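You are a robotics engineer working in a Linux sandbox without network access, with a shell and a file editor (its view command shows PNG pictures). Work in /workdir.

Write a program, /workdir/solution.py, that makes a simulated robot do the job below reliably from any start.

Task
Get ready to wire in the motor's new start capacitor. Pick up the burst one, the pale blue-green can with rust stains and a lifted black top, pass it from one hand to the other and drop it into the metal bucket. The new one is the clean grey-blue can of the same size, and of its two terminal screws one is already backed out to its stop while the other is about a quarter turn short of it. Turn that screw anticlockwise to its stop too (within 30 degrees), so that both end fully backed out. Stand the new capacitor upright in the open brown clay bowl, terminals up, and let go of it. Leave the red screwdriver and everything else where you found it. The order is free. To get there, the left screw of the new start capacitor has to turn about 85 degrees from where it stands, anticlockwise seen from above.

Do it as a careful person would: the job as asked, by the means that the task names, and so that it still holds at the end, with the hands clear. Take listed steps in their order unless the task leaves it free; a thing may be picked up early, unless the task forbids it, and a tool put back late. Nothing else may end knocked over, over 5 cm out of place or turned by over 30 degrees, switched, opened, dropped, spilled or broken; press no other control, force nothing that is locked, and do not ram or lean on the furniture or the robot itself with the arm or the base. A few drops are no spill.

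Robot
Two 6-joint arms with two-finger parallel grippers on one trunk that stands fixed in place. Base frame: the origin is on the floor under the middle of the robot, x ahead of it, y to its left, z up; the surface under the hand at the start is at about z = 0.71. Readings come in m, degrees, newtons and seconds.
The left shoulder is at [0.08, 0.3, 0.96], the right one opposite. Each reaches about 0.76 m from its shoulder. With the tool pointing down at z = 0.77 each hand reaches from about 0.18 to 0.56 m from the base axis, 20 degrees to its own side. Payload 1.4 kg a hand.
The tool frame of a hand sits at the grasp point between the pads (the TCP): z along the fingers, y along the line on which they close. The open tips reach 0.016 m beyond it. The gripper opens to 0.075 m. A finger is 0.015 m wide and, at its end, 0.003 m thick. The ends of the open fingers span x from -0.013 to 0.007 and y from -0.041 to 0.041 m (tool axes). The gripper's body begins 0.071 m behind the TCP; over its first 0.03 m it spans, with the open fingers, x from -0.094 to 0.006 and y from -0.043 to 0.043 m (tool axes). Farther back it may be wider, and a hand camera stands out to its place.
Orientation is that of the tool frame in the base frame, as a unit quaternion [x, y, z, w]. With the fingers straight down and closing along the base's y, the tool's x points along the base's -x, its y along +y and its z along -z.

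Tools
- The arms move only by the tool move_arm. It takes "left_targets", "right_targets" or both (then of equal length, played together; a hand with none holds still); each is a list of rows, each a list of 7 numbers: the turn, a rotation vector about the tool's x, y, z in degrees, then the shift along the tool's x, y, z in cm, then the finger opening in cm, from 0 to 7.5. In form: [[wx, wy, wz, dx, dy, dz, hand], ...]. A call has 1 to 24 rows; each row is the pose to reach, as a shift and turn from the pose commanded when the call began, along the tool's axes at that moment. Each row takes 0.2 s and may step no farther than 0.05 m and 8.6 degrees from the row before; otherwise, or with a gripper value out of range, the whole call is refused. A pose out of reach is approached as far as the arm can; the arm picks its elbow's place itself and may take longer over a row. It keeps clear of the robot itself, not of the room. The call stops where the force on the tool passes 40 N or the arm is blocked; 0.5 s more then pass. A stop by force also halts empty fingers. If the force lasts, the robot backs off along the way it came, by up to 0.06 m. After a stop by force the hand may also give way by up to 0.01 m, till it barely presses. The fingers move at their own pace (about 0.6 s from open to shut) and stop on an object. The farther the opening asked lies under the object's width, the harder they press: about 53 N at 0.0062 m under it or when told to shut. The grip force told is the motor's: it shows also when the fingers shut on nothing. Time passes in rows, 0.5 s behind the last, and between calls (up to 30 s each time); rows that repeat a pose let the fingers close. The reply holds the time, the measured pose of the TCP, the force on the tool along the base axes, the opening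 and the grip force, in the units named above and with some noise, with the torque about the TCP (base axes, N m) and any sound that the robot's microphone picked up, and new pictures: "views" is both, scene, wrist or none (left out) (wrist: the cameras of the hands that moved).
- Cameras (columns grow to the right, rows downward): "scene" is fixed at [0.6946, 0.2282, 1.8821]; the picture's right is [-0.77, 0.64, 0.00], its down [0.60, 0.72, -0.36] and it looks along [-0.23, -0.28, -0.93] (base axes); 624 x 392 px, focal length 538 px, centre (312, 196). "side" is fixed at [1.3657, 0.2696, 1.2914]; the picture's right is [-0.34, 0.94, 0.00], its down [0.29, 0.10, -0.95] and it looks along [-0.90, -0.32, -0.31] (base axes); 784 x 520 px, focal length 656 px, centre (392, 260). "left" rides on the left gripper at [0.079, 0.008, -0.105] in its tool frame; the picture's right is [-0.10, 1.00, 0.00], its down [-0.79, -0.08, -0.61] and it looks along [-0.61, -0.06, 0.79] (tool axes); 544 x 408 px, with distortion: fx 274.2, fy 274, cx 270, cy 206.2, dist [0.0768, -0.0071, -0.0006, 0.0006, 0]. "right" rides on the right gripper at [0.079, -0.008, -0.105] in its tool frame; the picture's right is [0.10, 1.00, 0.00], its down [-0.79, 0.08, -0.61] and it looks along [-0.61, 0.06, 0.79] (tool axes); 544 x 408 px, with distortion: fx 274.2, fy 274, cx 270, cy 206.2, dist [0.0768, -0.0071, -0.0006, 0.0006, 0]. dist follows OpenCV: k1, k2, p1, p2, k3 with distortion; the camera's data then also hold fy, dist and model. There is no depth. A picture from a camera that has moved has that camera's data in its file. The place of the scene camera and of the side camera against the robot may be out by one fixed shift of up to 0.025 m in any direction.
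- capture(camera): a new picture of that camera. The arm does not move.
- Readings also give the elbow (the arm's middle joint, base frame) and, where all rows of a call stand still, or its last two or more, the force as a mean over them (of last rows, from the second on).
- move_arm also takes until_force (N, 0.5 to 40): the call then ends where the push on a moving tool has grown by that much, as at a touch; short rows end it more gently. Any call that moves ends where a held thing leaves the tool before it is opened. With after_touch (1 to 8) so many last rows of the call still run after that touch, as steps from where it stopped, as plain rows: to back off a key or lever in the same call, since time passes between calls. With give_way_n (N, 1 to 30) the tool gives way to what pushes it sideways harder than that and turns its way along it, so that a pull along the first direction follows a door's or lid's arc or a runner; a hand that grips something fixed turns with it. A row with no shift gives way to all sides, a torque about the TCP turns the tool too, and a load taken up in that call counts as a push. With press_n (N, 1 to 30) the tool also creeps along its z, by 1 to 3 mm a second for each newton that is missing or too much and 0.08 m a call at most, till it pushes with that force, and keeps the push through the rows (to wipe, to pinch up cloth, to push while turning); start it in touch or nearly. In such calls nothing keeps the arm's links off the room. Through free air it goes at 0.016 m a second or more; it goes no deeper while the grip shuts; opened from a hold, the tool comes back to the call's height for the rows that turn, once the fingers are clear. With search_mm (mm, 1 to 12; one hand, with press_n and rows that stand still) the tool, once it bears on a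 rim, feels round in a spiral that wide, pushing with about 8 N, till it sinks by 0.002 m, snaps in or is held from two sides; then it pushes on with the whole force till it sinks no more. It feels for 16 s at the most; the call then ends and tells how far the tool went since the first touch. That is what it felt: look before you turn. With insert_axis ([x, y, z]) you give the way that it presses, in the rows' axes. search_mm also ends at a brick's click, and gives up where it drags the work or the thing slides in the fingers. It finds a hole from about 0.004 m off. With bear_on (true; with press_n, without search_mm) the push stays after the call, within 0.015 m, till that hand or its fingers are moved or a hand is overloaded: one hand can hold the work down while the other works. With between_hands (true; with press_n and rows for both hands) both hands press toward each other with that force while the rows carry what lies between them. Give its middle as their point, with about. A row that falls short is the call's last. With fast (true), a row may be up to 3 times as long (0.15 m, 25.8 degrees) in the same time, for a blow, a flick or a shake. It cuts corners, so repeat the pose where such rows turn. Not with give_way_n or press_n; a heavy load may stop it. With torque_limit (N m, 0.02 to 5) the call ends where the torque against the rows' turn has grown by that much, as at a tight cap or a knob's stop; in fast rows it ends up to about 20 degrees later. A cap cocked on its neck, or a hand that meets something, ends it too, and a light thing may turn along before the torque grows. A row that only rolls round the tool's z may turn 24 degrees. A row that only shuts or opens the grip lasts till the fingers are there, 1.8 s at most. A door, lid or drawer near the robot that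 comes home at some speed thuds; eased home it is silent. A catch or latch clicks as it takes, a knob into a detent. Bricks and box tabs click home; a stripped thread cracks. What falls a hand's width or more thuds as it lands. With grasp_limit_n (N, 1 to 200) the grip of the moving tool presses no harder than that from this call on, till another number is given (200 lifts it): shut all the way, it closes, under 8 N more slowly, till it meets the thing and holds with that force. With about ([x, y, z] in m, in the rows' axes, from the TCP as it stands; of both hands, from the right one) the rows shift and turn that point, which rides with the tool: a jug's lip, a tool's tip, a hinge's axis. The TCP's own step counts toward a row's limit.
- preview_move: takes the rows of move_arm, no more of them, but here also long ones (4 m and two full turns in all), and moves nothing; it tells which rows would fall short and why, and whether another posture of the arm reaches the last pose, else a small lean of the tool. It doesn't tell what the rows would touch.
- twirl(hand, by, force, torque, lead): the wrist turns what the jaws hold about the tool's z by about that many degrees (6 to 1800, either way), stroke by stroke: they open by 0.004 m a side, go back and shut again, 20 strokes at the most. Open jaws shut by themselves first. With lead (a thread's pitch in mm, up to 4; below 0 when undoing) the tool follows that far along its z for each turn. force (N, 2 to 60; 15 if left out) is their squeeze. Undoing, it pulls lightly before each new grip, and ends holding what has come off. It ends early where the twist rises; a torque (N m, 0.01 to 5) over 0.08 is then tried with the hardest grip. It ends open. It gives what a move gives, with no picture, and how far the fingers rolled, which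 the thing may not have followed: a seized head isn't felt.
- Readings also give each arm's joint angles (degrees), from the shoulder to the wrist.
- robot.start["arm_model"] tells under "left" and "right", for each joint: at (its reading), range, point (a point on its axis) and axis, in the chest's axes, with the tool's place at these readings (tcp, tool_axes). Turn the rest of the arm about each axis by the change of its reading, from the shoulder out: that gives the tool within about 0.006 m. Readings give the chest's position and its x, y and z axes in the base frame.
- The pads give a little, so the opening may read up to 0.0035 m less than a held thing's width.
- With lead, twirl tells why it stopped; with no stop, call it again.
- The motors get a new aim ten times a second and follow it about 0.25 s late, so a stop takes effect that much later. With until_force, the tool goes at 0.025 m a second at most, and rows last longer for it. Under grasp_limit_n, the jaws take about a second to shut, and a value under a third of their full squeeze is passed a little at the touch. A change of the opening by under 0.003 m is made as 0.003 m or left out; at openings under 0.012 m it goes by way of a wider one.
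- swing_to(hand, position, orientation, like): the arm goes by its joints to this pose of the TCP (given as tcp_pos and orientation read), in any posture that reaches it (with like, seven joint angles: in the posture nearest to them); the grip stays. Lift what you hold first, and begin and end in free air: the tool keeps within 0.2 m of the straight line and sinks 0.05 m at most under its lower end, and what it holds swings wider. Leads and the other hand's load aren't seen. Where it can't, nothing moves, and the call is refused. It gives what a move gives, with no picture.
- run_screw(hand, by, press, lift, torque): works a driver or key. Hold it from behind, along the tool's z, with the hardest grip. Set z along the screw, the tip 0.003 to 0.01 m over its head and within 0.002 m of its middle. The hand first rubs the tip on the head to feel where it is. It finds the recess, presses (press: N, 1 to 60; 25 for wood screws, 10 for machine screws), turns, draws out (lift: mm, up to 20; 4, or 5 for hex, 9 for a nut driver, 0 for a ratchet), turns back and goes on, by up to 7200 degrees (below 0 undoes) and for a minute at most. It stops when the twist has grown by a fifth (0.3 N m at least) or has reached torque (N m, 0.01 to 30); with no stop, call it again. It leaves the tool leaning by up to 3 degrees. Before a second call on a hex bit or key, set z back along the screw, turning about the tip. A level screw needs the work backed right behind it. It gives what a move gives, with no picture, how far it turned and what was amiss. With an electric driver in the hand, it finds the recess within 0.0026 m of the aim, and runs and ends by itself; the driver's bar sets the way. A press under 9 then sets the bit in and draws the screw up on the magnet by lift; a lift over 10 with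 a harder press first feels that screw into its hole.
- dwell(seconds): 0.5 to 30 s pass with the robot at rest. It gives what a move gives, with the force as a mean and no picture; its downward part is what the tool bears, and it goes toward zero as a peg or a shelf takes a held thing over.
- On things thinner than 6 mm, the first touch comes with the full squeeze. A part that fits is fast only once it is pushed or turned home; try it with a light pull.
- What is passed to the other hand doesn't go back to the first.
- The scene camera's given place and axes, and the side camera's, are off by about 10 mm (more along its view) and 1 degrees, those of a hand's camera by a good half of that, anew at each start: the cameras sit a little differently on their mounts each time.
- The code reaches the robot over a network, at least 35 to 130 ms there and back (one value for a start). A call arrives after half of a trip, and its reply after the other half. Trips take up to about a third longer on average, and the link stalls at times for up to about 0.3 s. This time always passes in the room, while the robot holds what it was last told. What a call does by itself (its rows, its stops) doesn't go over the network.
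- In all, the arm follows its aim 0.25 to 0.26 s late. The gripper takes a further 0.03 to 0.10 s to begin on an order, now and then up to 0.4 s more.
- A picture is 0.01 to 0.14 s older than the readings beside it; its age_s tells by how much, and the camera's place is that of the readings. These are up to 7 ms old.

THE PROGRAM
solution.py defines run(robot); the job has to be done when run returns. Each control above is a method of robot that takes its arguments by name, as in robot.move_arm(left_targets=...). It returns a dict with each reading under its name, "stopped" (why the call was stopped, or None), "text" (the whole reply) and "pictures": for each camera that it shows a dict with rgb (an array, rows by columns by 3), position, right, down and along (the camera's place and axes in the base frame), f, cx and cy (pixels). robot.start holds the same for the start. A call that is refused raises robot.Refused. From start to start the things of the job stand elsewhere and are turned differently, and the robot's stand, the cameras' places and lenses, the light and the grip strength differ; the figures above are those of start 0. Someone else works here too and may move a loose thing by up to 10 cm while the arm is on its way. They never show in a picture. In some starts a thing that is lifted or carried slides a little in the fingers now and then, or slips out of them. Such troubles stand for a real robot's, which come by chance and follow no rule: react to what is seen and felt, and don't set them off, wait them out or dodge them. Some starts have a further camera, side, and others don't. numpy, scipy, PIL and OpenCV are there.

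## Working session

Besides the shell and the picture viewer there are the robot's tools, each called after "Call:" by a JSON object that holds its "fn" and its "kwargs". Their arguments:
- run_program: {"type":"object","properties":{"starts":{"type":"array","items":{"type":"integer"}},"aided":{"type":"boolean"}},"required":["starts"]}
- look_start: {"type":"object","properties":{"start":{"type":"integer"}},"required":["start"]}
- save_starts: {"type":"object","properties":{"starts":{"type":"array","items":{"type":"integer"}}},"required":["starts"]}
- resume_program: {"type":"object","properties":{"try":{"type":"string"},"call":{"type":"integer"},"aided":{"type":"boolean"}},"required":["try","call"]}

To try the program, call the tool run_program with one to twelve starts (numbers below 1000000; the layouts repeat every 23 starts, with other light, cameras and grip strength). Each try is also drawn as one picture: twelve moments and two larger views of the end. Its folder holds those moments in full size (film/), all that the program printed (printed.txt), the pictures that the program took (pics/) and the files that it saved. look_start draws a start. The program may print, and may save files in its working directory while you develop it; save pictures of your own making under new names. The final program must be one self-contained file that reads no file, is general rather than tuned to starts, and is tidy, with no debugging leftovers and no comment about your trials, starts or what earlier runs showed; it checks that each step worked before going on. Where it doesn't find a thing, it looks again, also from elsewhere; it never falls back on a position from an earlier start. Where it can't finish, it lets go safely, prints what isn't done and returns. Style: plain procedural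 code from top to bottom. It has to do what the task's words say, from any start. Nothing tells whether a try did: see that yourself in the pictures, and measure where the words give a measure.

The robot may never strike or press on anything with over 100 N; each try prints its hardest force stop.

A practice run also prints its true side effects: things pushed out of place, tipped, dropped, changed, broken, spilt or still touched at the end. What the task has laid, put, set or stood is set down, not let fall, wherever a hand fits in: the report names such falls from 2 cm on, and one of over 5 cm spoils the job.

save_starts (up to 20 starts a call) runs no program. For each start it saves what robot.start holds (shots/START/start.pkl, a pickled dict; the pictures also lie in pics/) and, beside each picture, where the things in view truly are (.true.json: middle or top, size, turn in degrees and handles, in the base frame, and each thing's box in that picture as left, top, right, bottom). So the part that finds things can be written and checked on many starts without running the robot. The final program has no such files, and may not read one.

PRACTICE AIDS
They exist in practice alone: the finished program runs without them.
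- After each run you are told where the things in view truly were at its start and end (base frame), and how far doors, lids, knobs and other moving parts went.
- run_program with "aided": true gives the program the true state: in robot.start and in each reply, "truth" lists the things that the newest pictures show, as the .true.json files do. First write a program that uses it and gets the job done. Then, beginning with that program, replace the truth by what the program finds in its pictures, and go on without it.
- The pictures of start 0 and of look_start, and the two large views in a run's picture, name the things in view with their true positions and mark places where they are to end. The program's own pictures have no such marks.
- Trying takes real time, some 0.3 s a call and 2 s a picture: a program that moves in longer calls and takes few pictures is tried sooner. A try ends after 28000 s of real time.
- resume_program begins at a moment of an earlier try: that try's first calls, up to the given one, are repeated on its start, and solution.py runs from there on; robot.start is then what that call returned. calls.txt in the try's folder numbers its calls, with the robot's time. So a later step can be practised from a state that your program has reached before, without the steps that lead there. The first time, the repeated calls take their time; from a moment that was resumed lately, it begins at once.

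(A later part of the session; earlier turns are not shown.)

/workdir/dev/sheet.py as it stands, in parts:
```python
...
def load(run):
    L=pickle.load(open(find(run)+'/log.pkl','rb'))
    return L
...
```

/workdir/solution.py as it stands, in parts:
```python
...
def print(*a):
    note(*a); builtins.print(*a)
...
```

```bash
cd /workdir && cp -r dev/src dev/src_042 && python3 dev/build.py final && python3 -m py_compile solution.py && (python3 -m pyflakes solution.py 2>&1 | head); grep -n -i -E "trace|pickle|open\(|truth|debug|trial|todo|runs/|start [0-9]" solution.py; awk 'length>100' solution.py; grep -n "#" solution.py | grep -v '^[0-9]*:    "' | cut -c1-130
python3 - <<'E'
import ast,re
s=open('/workdir/solution.py').read(); t=ast.parse(s)
names=[n.name for n in t.body if isinstance(n,ast.FunctionDef)]+[x.id for n in t.body if isinstance(n,ast.Assign) for g in n.targets for x in ast.walk(g) if isinstance(x,ast.Name)]
used=[n.id for n in ast.walk(t) if isinstance(n,ast.Name) and isinstance(n.ctx,ast.Load)]
print('unused top-level:',[n for n in names if n not in used])
for f in t.body:
    if isinstance(f,ast.FunctionDef):
        st={n.id for n in ast.walk(f) if isinstance(n,ast.Name) and isinstance(n.ctx,ast.Store)}|{a.arg for a in f.args.args}
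        ld={n.id for n in ast.walk(f) if isinstance(n,ast.Name) and isinstance(n.ctx,ast.Load)}
        if st-ld-{'_'}: print(f.name,st-ld-{'_'})
E
```

```text
1598 lines
python3.13: No module named pyflakes
23:# The things of the job.
27:LEFT_SCREW = np.array([0.064, 0.0095, 0.004])  # top of its head, in the can's frame
30:STANDING_TOP = (TABLE + 0.106, (0.018, 0.025))  # the rim of a can that stands in the bowl
32:# One of the two like blocks of print on the new can: 96 x 76 cells of 0.5 mm, two bits of ink each.
47:LABEL_ARC = 0.0201  # radians round the can for each cell
50:# The hand, in its tool frame; a finger's y counts from its pad.
60:PINCH = np.array([0.002, 0.0, 0.0128])  # where the top of a screw's head sits between the tips
63:# The arms: the joints that move, the links' lengths, and what a straight elbow reads.
68:# The least bend of an elbow: for a pose with reach to spare, for any planned one, for a correction.
70:TRUNK = np.array([0.16, 0.2, 0.97])  # how far the robot's body goes ahead, sideways and up
72:# Places that suit the arms: where they wait, where they look round, where a hand's camera checks
73:# its fingertips, where the screw is turned and where the hands meet.
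84:GIVING_ROLL, TAKING_ROLL = 35, -65  # the hands' leans round the can as it is passed
85:SCREW_YAW = -42  # the hand's heading against the can's as it takes the screw
86:STANDING_REACH = 0.772  # how far from its shoulder the right hand can stand the can in the bowl
89:GLARE = 5.55  # the log of the brightness from which colours are washed out
91:# The bench as a grid, for looking at pictures from above.
98:# ---------------------------------------------------------------- geometry
193:# ---------------------------------------------------------------- the arms' reach
284:# ---------------------------------------------------------------- moving
456:# ---------------------------------------------------------------- cameras
564:# ---------------------------------------------------------------- fitting shapes to pictures
780:# ---------------------------------------------------------------- finding things
1121:# ---------------------------------------------------------------- handling cans
1225:# ---------------------------------------------------------------- the burst can
1326:# ---------------------------------------------------------------- the new can
1505:# ---------------------------------------------------------------- the job
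unused top-level: ['run']
```

Call:
{"fn": "run_program", "kwargs": {"starts": [6001,6002,6003,6004,6005,6006,6007,6008,6009,6010,6011,6012]}}

```text
start 6001: the program ran to its end; ended at 257 s after 169 calls; force stops 0; side effects: none; picture: runs/043_start6001/film.png
truly, at the start (base frame, m): burst start capacitor middle [0.561, -0.14, 0.735], turned -90.0 degrees; metal bucket middle [0.571, 0.396, 0.84], turned -176.0 degrees; new start capacitor middle [0.579, 0.0, 0.735], turned -90.0 degrees; clay bowl middle [0.796, -0.159, 0.748], turned -162.0 degrees; red screwdriver middle [0.552, -0.347, 0.723], turned -90.0 degrees; metal bucket handle middle [0.565, 0.488, 0.945], turned to 93.0 degrees (shut 93.0, open -93.0)
truly, at the end (base frame, m): burst start capacitor middle [0.603, 0.364, 0.739], turned 110.0 degrees; metal bucket middle [0.573, 0.397, 0.84], turned -176.0 degrees; left screw of the new start capacitor middle [0.793, -0.155, 0.829], turned to 1200.0 degrees (shut 0.0, open 1200.0); new start capacitor middle [0.798, -0.163, 0.776], turned -79.0 degrees; clay bowl middle [0.796, -0.159, 0.748], turned -162.0 degrees; red screwdriver middle [0.552, -0.347, 0.723], turned -90.0 degrees; metal bucket handle middle [0.566, 0.489, 0.945], turned to 93.0 degrees (shut 93.0, open -93.0)
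truly, parts that move: metal bucket handle turns from 93 (shut) to -93 (open) degrees: 93 at the start, 93 to 93 on the way, 93 at the end; right screw of the new start capacitor turns from 0 (shut) to 1200 (open) degrees: 1200 at the start, 1200 to 1200 on the way, 1200 at the end; left screw of the new start capacitor turns from 0 (shut) to 1200 (open) degrees: 1110 at the start, 1109.9 to 1200 on the way, 1200 at the end
Done: the burst capacitor is in the bucket
Done: the new capacitor's left screw is backed out
Done: the new capacitor stands in the bowl

start 6002: the program ran to its end; ended at 264 s after 172 calls; force stops 0; side effects: none; picture: runs/043_start6002/film.png
truly, at the start (base frame, m): burst start capacitor middle [0.561, -0.19, 0.735], turned -90.0 degrees; metal bucket middle [0.569, 0.337, 0.84], turned -28.0 degrees; new start capacitor middle [0.579, -0.05, 0.735], turned -90.0 degrees; clay bowl middle [0.785, -0.061, 0.748], turned 27.0 degrees; red screwdriver middle [0.552, -0.397, 0.723], turned -90.0 degrees; metal bucket handle middle [0.525, 0.256, 0.945], turned to 93.0 degrees (shut 93.0, open -93.0)
truly, at the end (base frame, m): burst start capacitor middle [0.604, 0.334, 0.739], turned 102.0 degrees; metal bucket middle [0.571, 0.338, 0.84], turned -29.0 degrees; new start capacitor middle [0.783, -0.053, 0.776], turned -68.0 degrees; clay bowl middle [0.785, -0.061, 0.748], turned 27.0 degrees; red screwdriver middle [0.552, -0.397, 0.723], turned -90.0 degrees; metal bucket handle middle [0.527, 0.256, 0.945], turned to 93.0 degrees (shut 93.0, open -93.0)
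truly, parts that move: metal bucket handle turns from 93 (shut) to -93 (open) degrees: 93 at the start, 93 to 93 on the way, 93 at the end; right screw of the new start capacitor turns from 0 (shut) to 1200 (open) degrees: 1200 at the start, 1200 to 1200 on the way, 1200 at the end; left screw of the burst start capacitor turns from 0 (shut) to 1200 (open) degrees: 300 at the start, 300 to 300 on the way, 300 at the end; left screw of the new start capacitor turns from 0 (shut) to 1200 (open) degrees: 1110 at the start, 1110 to 1200 on the way, 1200 at the end
Done: the burst capacitor is in the bucket
Done: the new capacitor's left screw is backed out
Done: the new capacitor stands in the bowl

start 6003: the program ran to its end; ended at 264 s after 178 calls; force stops 0; side effects: none; picture: runs/043_start6003/film.png
truly, at the start (base frame, m): burst start capacitor middle [0.511, -0.24, 0.735], turned -90.0 degrees; metal bucket middle [0.538, 0.163, 0.84], turned 149.0 degrees; new start capacitor middle [0.529, -0.1, 0.735], turned -90.0 degrees; clay bowl middle [0.769, -0.229, 0.748], turned 94.0 degrees; red screwdriver middle [0.502, -0.447, 0.723], turned -90.0 degrees; metal bucket handle middle [0.586, 0.242, 0.945], turned to 93.0 degrees (shut 93.0, open -93.0)
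truly, at the end (base frame, m): burst start capacitor middle [0.576, 0.211, 0.739], turned -134.0 degrees; metal bucket middle [0.54, 0.162, 0.84], turned 149.0 degrees; left screw of the new start capacitor middle [0.766, -0.221, 0.829], turned to 1200.0 degrees (shut 0.0, open 1200.0); new start capacitor middle [0.77, -0.23, 0.776], turned -84.0 degrees; clay bowl middle [0.769, -0.229, 0.748], turned 94.0 degrees; red screwdriver middle [0.502, -0.447, 0.723], turned -90.0 degrees; metal bucket handle middle [0.588, 0.241, 0.945], turned to 93.0 degrees (shut 93.0, open -93.0)
truly, parts that move: metal bucket handle turns from 93 (shut) to -93 (open) degrees: 93 at the start, 93 to 93 on the way, 93 at the end; right screw of the new start capacitor turns from 0 (shut) to 1200 (open) degrees: 1200 at the start, 1200 to 1200 on the way, 1200 at the end; left screw of the new start capacitor turns from 0 (shut) to 1200 (open) degrees: 1110 at the start, 1109.9 to 1200 on the way, 1200 at the end; blue reset button slides from 0 (shut) to 6 (open) mm: -0 at the start, -0 to -0 on the way, -0 at the end; green start button slides from 0 (shut) to 6 (open) mm: -0 at the start, -0 to -0 on the way, -0 at the end; meter dial turns from 0 (shut) to 135 (open) degrees: 0 at the start, 0 to 0 on the way, 0 at the end
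Done: the burst capacitor is in the bucket
Done: the new capacitor's left screw is backed out
Done: the new capacitor stands in the bowl

start 6004: the program ran to its end; ended at 239 s after 162 calls; force stops 0; side effects: none; picture: runs/043_start6004/film.png
truly, at the start (base frame, m): burst start capacitor middle [0.511, -0.19, 0.735], turned -90.0 degrees; metal bucket middle [0.654, 0.366, 0.841], turned 28.0 degrees; left screw of the new start capacitor middle [0.583, -0.04, 0.737], turned to 1110.0 degrees (shut 0.0, open 1200.0); new start capacitor middle [0.529, -0.05, 0.735], turned -90.0 degrees; clay bowl middle [0.775, -0.154, 0.748], turned -62.0 degrees; red screwdriver middle [0.502, -0.397, 0.723], turned -90.0 degrees; metal bucket handle middle [0.697, 0.284, 0.946], turned to 93.0 degrees (shut 93.0, open -93.0); right screw of the new start capacitor middle [0.583, -0.059, 0.737], turned to 1200.0 degrees (shut 0.0, open 1200.0)
truly, at the end (base frame, m): burst start capacitor middle [0.687, 0.389, 0.739], turned -87.0 degrees; metal bucket middle [0.658, 0.366, 0.841], turned 28.0 degrees; new start capacitor middle [0.776, -0.151, 0.776], turned -78.0 degrees; clay bowl middle [0.775, -0.154, 0.748], turned -62.0 degrees; red screwdriver middle [0.502, -0.397, 0.723], turned -90.0 degrees
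truly, parts that move: left screw of the new start capacitor turns from 0 (shut) to 1200 (open) degrees: 1110 at the start, 1109.7 to 1200 on the way, 1200 at the end; metal bucket handle turns from 93 (shut) to -93 (open) degrees: 93 at the start, 93 to 93 on the way, 93 at the end; right screw of the new start capacitor turns from 0 (shut) to 1200 (open) degrees: 1200 at the start, 1200 to 1200 on the way, 1200 at the end; left screw of the burst start capacitor turns from 0 (shut) to 1200 (open) degrees: 300 at the start, 300 to 300 on the way, 300 at the end; right screw of the burst start capacitor turns from 0 (shut) to 1200 (open) degrees: 300 at the start, 300 to 300 on the way, 300 at the end; meter dial turns from 0 (shut) to 135 (open) degrees: 0 at the start, 0 to 0 on the way, 0 at the end
Done: the burst capacitor is in the bucket
Done: the new capacitor's left screw is backed out
Done: the new capacitor stands in the bowl

start 6005: the program ran to its end; ended at 252 s after 163 calls; force stops 0; side effects: none; picture: runs/043_start6005/film.png
truly, at the start (base frame, m): burst start capacitor middle [0.511, -0.14, 0.735], turned -90.0 degrees; metal bucket middle [0.567, 0.432, 0.84], turned -130.0 degrees; new start capacitor middle [0.529, 0.0, 0.735], turned -90.0 degrees; clay bowl middle [0.77, -0.095, 0.748], turned 135.0 degrees; red screwdriver middle [0.502, -0.347, 0.723], turned -90.0 degrees; metal bucket handle middle [0.496, 0.492, 0.945], turned to 93.0 degrees (shut 93.0, open -93.0); left screw of the burst start capacitor middle [0.567, -0.13, 0.736], turned to 300.0 degrees (shut 0.0, open 1200.0); right screw of the new start capacitor middle [0.583, -0.009, 0.737], turned to 1200.0 degrees (shut 0.0, open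 1200.0)
truly, at the end (base frame, m): burst start capacitor middle [0.571, 0.464, 0.739], turned -81.0 degrees; metal bucket middle [0.57, 0.432, 0.84], turned -130.0 degrees; new start capacitor middle [0.772, -0.093, 0.776], turned -52.0 degrees; clay bowl middle [0.77, -0.095, 0.748], turned 135.0 degrees; metal bucket handle middle [0.499, 0.492, 0.945], turned to 93.0 degrees (shut 93.0, open -93.0); red screwdriver middle [0.502, -0.347, 0.723], turned -90.0 degrees
truly, parts that move: metal bucket handle turns from 93 (shut) to -93 (open) degrees: 93 at the start, 93 to 93 on the way, 93 at the end; left screw of the burst start capacitor turns from 0 (shut) to 1200 (open) degrees: 300 at the start, 300 to 300 on the way, 300 at the end; right screw of the new start capacitor turns from 0 (shut) to 1200 (open) degrees: 1200 at the start, 1200 to 1200 on the way, 1200 at the end; blue reset button slides from 0 (shut) to 6 (open) mm: -0 at the start, -0 to -0 on the way, -0 at the end; left screw of the new start capacitor turns from 0 (shut) to 1200 (open) degrees: 1110 at the start, 1109.6 to 1200 on the way, 1199.9 at the end; meter dial turns from 0 (shut) to 135 (open) degrees: 0 at the start, 0 to 0 on the way, 0 at the end
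Done: the burst capacitor is in the bucket
Done: the new capacitor's left screw is backed out
Done: the new capacitor stands in the bowl

start 6006: the program ran to its end; ended at 252 s after 169 calls; force stops 0; side effects: none; picture: runs/043_start6006/film.png
truly, at the start (base frame, m): burst start capacitor middle [0.511, -0.24, 0.735], turned -90.0 degrees; metal bucket middle [0.46, 0.212, 0.84], turned -154.0 degrees; new start capacitor middle [0.529, -0.1, 0.735], turned -90.0 degrees; clay bowl middle [0.732, -0.254, 0.748], turned -147.0 degrees; metal bucket handle middle [0.419, 0.295, 0.945], turned to 93.0 degrees (shut 93.0, open -93.0); red screwdriver middle [0.502, -0.447, 0.723], turned -90.0 degrees
truly, at the end (base frame, m): burst start capacitor middle [0.493, 0.202, 0.739], turned 80.0 degrees; metal bucket middle [0.461, 0.212, 0.84], turned -154.0 degrees; left screw of the new start capacitor middle [0.73, -0.247, 0.829], turned to 1199.9 degrees (shut 0.0, open 1200.0); new start capacitor middle [0.734, -0.256, 0.776], turned -86.0 degrees; clay bowl middle [0.732, -0.254, 0.748], turned -147.0 degrees; metal bucket handle middle [0.42, 0.295, 0.945], turned to 93.0 degrees (shut 93.0, open -93.0); red screwdriver middle [0.502, -0.447, 0.723], turned -90.0 degrees
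truly, parts that move: metal bucket handle turns from 93 (shut) to -93 (open) degrees: 93 at the start, 93 to 93 on the way, 93 at the end; right screw of the new start capacitor turns from 0 (shut) to 1200 (open) degrees: 1200 at the start, 1200 to 1200 on the way, 1200 at the end; left screw of the new start capacitor turns from 0 (shut) to 1200 (open) degrees: 1110 at the start, 1109.9 to 1200 on the way, 1199.9 at the end; blue reset button slides from 0 (shut) to 6 (open) mm: -0 at the start, -0 to -0 on the way, -0 at the end; green start button slides from 0 (shut) to 6 (open) mm: -0 at the start, -0 to -0 on the way, -0 at the end; red stop button slides from 0 (shut) to 6 (open) mm: -0 at the start, -0 to -0 on the way, -0 at the end
Done: the burst capacitor is in the bucket
Done: the new capacitor's left screw is backed out
Done: the new capacitor stands in the bowl

start 6007: the program ran to its end; ended at 281 s after 192 calls; force stops 0; side effects: none; picture: runs/043_start6007/film.png
truly, at the start (base frame, m): burst start capacitor middle [0.511, -0.14, 0.735], turned -90.0 degrees; metal bucket middle [0.473, 0.268, 0.84], turned 69.0 degrees; new start capacitor middle [0.529, 0.0, 0.735], turned -90.0 degrees; clay bowl middle [0.735, -0.14, 0.748], turned 171.0 degrees; metal bucket handle middle [0.559, 0.234, 0.945], turned to 93.0 degrees (shut 93.0, open -93.0); red screwdriver middle [0.502, -0.347, 0.723], turned -90.0 degrees; right screw of the new start capacitor middle [0.583, -0.009, 0.737], turned to 1200.0 degrees (shut 0.0, open 1200.0)
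truly, at the end (base frame, m): burst start capacitor middle [0.503, 0.274, 0.775], turned 98.0 degrees; metal bucket middle [0.474, 0.268, 0.84], turned 69.0 degrees; new start capacitor middle [0.734, -0.138, 0.776], turned -76.0 degrees; clay bowl middle [0.735, -0.14, 0.748], turned 171.0 degrees; red screwdriver middle [0.502, -0.347, 0.723], turned -90.0 degrees; metal bucket handle middle [0.56, 0.234, 0.945], turned to 93.0 degrees (shut 93.0, open -93.0)
truly, parts that move: metal bucket handle turns from 93 (shut) to -93 (open) degrees: 93 at the start, 93 to 93 on the way, 93 at the end; right screw of the new start capacitor turns from 0 (shut) to 1200 (open) degrees: 1200 at the start, 1200 to 1200 on the way, 1200 at the end; left screw of the new start capacitor turns from 0 (shut) to 1200 (open) degrees: 1110 at the start, 1109.9 to 1200 on the way, 1200 at the end; blue reset button slides from 0 (shut) to 6 (open) mm: -0 at the start, -0 to -0 on the way, -0 at the end; green start button slides from 0 (shut) to 6 (open) mm: -0 at the start, -0 to -0 on the way, -0 at the end; red stop button slides from 0 (shut) to 6 (open) mm: -0 at the start, -0 to -0 on the way, -0 at the end; big pulley turns from 0 (shut) to 360 (open) degrees: 0 at the start, 0 to 0 on the way, 0 at the end; red isolator knob turns from 0 (shut) to 90 (open) degrees: 0 at the start, 0 to 0 on the way, 0 at the end
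bin_burst_can: stopped in row 6 (right hand): the held thing left the tool; the commanded pose is now the measured one
Done: the burst capacitor is in the bucket
Done: the new capacitor's left screw is backed out
Done: the new capacitor stands in the bowl

start 6008: the program ran to its end; ended at 281 s after 180 calls; force stops 0; side effects: none; picture: runs/043_start6008/film.png
truly, at the start (base frame, m): burst start capacitor middle [0.511, -0.24, 0.735], turned -90.0 degrees; metal bucket middle [0.702, 0.129, 0.84], turned 161.0 degrees; new start capacitor middle [0.529, -0.1, 0.735], turned -90.0 degrees; clay bowl middle [0.726, -0.142, 0.748], turned 19.0 degrees; red screwdriver middle [0.502, -0.447, 0.723], turned -90.0 degrees; metal bucket handle middle [0.732, 0.217, 0.945], turned to 93.0 degrees (shut 93.0, open -93.0)
truly, at the end (base frame, m): burst start capacitor middle [0.726, 0.153, 0.739], turned -57.0 degrees; metal bucket middle [0.703, 0.13, 0.84], turned 161.0 degrees; left screw of the new start capacitor middle [0.73, -0.143, 0.829], turned to 1200.0 degrees (shut 0.0, open 1200.0); new start capacitor middle [0.735, -0.152, 0.776], turned -76.0 degrees; clay bowl middle [0.726, -0.142, 0.748], turned 19.0 degrees; red screwdriver middle [0.502, -0.447, 0.723], turned -90.0 degrees
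truly, parts that move: metal bucket handle turns from 93 (shut) to -93 (open) degrees: 93 at the start, 93 to 93 on the way, 93 at the end; right screw of the new start capacitor turns from 0 (shut) to 1200 (open) degrees: 1200 at the start, 1200 to 1200 on the way, 1200 at the end; left screw of the burst start capacitor turns from 0 (shut) to 1200 (open) degrees: 300 at the start, 300 to 300 on the way, 300 at the end; left screw of the new start capacitor turns from 0 (shut) to 1200 (open) degrees: 1110 at the start, 1108.7 to 1200 on the way, 1200 at the end; blue reset button slides from 0 (shut) to 6 (open) mm: -0 at the start, -0 to -0 on the way, -0 at the end; green start button slides from 0 (shut) to 6 (open) mm: -0 at the start, -0 to -0 on the way, -0 at the end
Done: the burst capacitor is in the bucket
turn_screw: stopped in row 4 (right hand): the held thing left the tool; the commanded pose is now the measured one
Done: the new capacitor's left screw is backed out
Done: the new capacitor stands in the bowl

start 6009: the program ran to its end; ended at 255 s after 163 calls; force stops 0; side effects: none; picture: runs/043_start6009/film.png
truly, at the start (base frame, m): burst start capacitor middle [0.511, -0.24, 0.735], turned -90.0 degrees; metal bucket middle [0.6, 0.248, 0.84], turned 112.0 degrees; new start capacitor middle [0.529, -0.1, 0.735], turned -90.0 degrees; clay bowl middle [0.725, -0.048, 0.748], turned 139.0 degrees; red screwdriver middle [0.502, -0.447, 0.723], turned -90.0 degrees; metal bucket handle middle [0.686, 0.282, 0.945], turned to 93.0 degrees (shut 93.0, open -93.0)
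truly, at the end (base frame, m): burst start capacitor middle [0.635, 0.24, 0.739], turned 94.0 degrees; metal bucket middle [0.601, 0.249, 0.84], turned 112.0 degrees; new start capacitor middle [0.726, -0.047, 0.776], turned -64.0 degrees; clay bowl middle [0.725, -0.048, 0.748], turned 139.0 degrees; red screwdriver middle [0.502, -0.447, 0.723], turned -90.0 degrees
truly, parts that move: metal bucket handle turns from 93 (shut) to -93 (open) degrees: 93 at the start, 93 to 93 on the way, 93 at the end; right screw of the new start capacitor turns from 0 (shut) to 1200 (open) degrees: 1200 at the start, 1200 to 1200 on the way, 1200 at the end; left screw of the new start capacitor turns from 0 (shut) to 1200 (open) degrees: 1110 at the start, 1109.9 to 1200 on the way, 1200 at the end
Done: the burst capacitor is in the bucket
Done: the new capacitor's left screw is backed out
Done: the new capacitor stands in the bowl

start 6010: the program ran to its end; ended at 254 s after 164 calls; force stops 0; side effects: none; picture: runs/043_start6010/film.png
truly, at the start (base frame, m): burst start capacitor middle [0.511, -0.19, 0.735], turned -90.0 degrees; metal bucket middle [0.605, 0.174, 0.84], turned 22.0 degrees; new start capacitor middle [0.529, -0.05, 0.735], turned -90.0 degrees; clay bowl middle [0.7, -0.213, 0.748], turned 18.0 degrees; red screwdriver middle [0.502, -0.397, 0.723], turned -90.0 degrees; right screw of the new start capacitor middle [0.583, -0.059, 0.737], turned to 1200.0 degrees (shut 0.0, open 1200.0); metal bucket handle middle [0.64, 0.088, 0.945], turned to 93.0 degrees (shut 93.0, open -93.0)
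truly, at the end (base frame, m): burst start capacitor middle [0.637, 0.205, 0.739], turned -107.0 degrees; metal bucket middle [0.607, 0.173, 0.84], turned 22.0 degrees; left screw of the new start capacitor middle [0.704, -0.199, 0.829], turned to 1200.0 degrees (shut 0.0, open 1200.0); new start capacitor middle [0.708, -0.209, 0.776], turned -83.0 degrees; clay bowl middle [0.7, -0.213, 0.748], turned 18.0 degrees; red screwdriver middle [0.502, -0.397, 0.723], turned -90.0 degrees
truly, parts that move: right screw of the new start capacitor turns from 0 (shut) to 1200 (open) degrees: 1200 at the start, 1200 to 1200 on the way, 1200 at the end; metal bucket handle turns from 93 (shut) to -93 (open) degrees: 93 at the start, 93 to 93 on the way, 93 at the end; left screw of the new start capacitor turns from 0 (shut) to 1200 (open) degrees: 1110 at the start, 1109.8 to 1200 on the way, 1200 at the end; blue reset button slides from 0 (shut) to 6 (open) mm: -0 at the start, -0 to -0 on the way, -0 at the end; green start button slides from 0 (shut) to 6 (open) mm: -0 at the start, -0 to -0 on the way, -0 at the end; red stop button slides from 0 (shut) to 6 (open) mm: -0 at the start, -0 to -0 on the way, -0 at the end
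Done: the burst capacitor is in the bucket
Done: the new capacitor's left screw is backed out
Done: the new capacitor stands in the bowl

start 6011: the program ran to its end; ended at 333 s after 216 calls; force stops 0; side effects: none; picture: runs/043_start6011/film.png
truly, at the start (base frame, m): burst start capacitor middle [0.511, -0.19, 0.735], turned -90.0 degrees; metal bucket middle [0.585, 0.342, 0.84], turned 155.0 degrees; new start capacitor middle [0.529, -0.05, 0.735], turned -90.0 degrees; clay bowl middle [0.755, -0.16, 0.748], turned 144.0 degrees; red screwdriver middle [0.502, -0.397, 0.723], turned -90.0 degrees; metal bucket handle middle [0.624, 0.426, 0.945], turned to 93.0 degrees (shut 93.0, open -93.0)
truly, at the end (base frame, m): burst start capacitor middle [0.602, 0.396, 0.739], turned -105.0 degrees; metal bucket middle [0.588, 0.341, 0.84], turned 155.0 degrees; new start capacitor middle [0.758, -0.162, 0.776], turned 82.0 degrees; clay bowl middle [0.755, -0.16, 0.748], turned 144.0 degrees; red screwdriver middle [0.502, -0.397, 0.723], turned -90.0 degrees; metal bucket handle middle [0.627, 0.425, 0.945], turned to 93.0 degrees (shut 93.0, open -93.0)
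truly, parts that move: metal bucket handle turns from 93 (shut) to -93 (open) degrees: 93 at the start, 93 to 93 on the way, 93 at the end; right screw of the new start capacitor turns from 0 (shut) to 1200 (open) degrees: 1200 at the start, 1200 to 1200 on the way, 1200 at the end; left screw of the new start capacitor turns from 0 (shut) to 1200 (open) degrees: 1110 at the start, 1109.4 to 1200 on the way, 1200 at the end; green start button slides from 0 (shut) to 6 (open) mm: -0 at the start, -0 to -0 on the way, -0 at the end; blue reset button slides from 0 (shut) to 6 (open) mm: -0 at the start, -0 to -0 on the way, -0 at the end
Done: the burst capacitor is in the bucket
Done: the new capacitor's left screw is backed out
stand_new_can: stopped in row 5 (right hand): the held thing left the tool; the commanded pose is now the measured one
stand_new_can: stopped in row 5 (right hand): the held thing left the tool; the commanded pose is now the measured one
Done: the new capacitor stands in the bowl

start 6012: the program ran to its end; ended at 263 s after 170 calls; force stops 0; side effects: none; picture: runs/043_start6012/film.png
truly, at the start (base frame, m): burst start capacitor middle [0.511, -0.24, 0.735], turned -90.0 degrees; metal bucket middle [0.631, 0.252, 0.84], turned 8.0 degrees; left screw of the new start capacitor middle [0.583, -0.09, 0.737], turned to 1110.0 degrees (shut 0.0, open 1200.0); new start capacitor middle [0.529, -0.1, 0.735], turned -90.0 degrees; clay bowl middle [0.665, -0.224, 0.748], turned 3.0 degrees; red screwdriver middle [0.502, -0.447, 0.723], turned -90.0 degrees; metal bucket handle middle [0.644, 0.16, 0.945], turned to 93.0 degrees (shut 93.0, open -93.0)
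truly, at the end (base frame, m): burst start capacitor middle [0.658, 0.3, 0.739], turned -111.0 degrees; metal bucket middle [0.634, 0.251, 0.84], turned 8.0 degrees; left screw of the new start capacitor middle [0.662, -0.211, 0.829], turned to 1200.0 degrees (shut 0.0, open 1200.0); new start capacitor middle [0.666, -0.22, 0.776], turned -82.0 degrees; clay bowl middle [0.665, -0.224, 0.748], turned 3.0 degrees; red screwdriver middle [0.502, -0.447, 0.723], turned -90.0 degrees; right screw of the new start capacitor middle [0.665, -0.23, 0.829], turned to 1200.0 degrees (shut 0.0, open 1200.0)
truly, parts that move: left screw of the new start capacitor turns from 0 (shut) to 1200 (open) degrees: 1110 at the start, 1109.5 to 1200 on the way, 1200 at the end; metal bucket handle turns from 93 (shut) to -93 (open) degrees: 93 at the start, 93 to 93 on the way, 93 at the end; right screw of the new start capacitor turns from 0 (shut) to 1200 (open) degrees: 1200 at the start, 1200 to 1200 on the way, 1200 at the end; blue reset button slides from 0 (shut) to 6 (open) mm: -0 at the start, -0 to -0 on the way, -0 at the end; green start button slides from 0 (shut) to 6 (open) mm: -0 at the start, -0 to -0 on the way, -0 at the end; red stop button slides from 0 (shut) to 6 (open) mm: -0 at the start, -0 to -0 on the way, -0 at the end
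Done: the burst capacitor is in the bucket
Done: the new capacitor's left screw is backed out
Done: the new capacitor stands in the bowl
```

```bash
cd /workdir && ls runs/043_start6011/film runs/043_start6011/pics | tail -22 | tr '\n' ' '; cat > dev/t36.py <<'E'
import sys,glob,json,numpy as np,cv2,re
B={6001:(.796,-.159),6002:(.785,-.061),6003:(.769,-.229),6004:(.775,-.154),6005:(.77,-.095),6006:(.732,-.254),6007:(.735,-.14),6008:(.726,-.142),6009:(.725,-.048),6010:(.7,-.213),6011:(.755,-.16),6012:(.665,-.224)}
if len(sys.argv)>2: B=eval(sys.argv[2])
T=[]
for s,b in B.items():
    f=sorted(glob.glob(f'/workdir/runs/{sys.argv[1]}_start{s}/pics/*scene.png'))[-1]; im=cv2.imread(f); c=json.load(open(f[:-4]+'.json'))
    p=np.array([*b,0.8])-c['position']; z=p@c['along']; u,v=int(c['cx']+c['f']*(p@c['right'])/z),int(c['cy']+c['f']*(p@c['down'])/z)
    t=cv2.resize(cv2.getRectSubPix(im,(80,80),(u,v)),(240,240),interpolation=cv2.INTER_CUBIC); cv2.putText(t,str(s),(4,18),0,0.6,(0,255,255),2); T.append(t)
T+=[np.zeros_like(T[0])]*(12-len(T))
cv2.imwrite('/workdir/dev/m2.png',np.vstack([np.hstack(T[i:i+4]) for i in (0,4,8)]))
E
python3 dev/t36.py 043
```

```text
212_right.json 212_right.png 213_scene.json 213_scene.png 216_right.json 216_right.png 220_right.json 220_right.png 227_right.json 227_right.png 228_scene.json 228_scene.png 229_right.json 229_right.png 231_right.json 231_right.png 233_scene.json 233_scene.png 234_right.json 234_right.png 249_scene.json 249_scene.png 
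```

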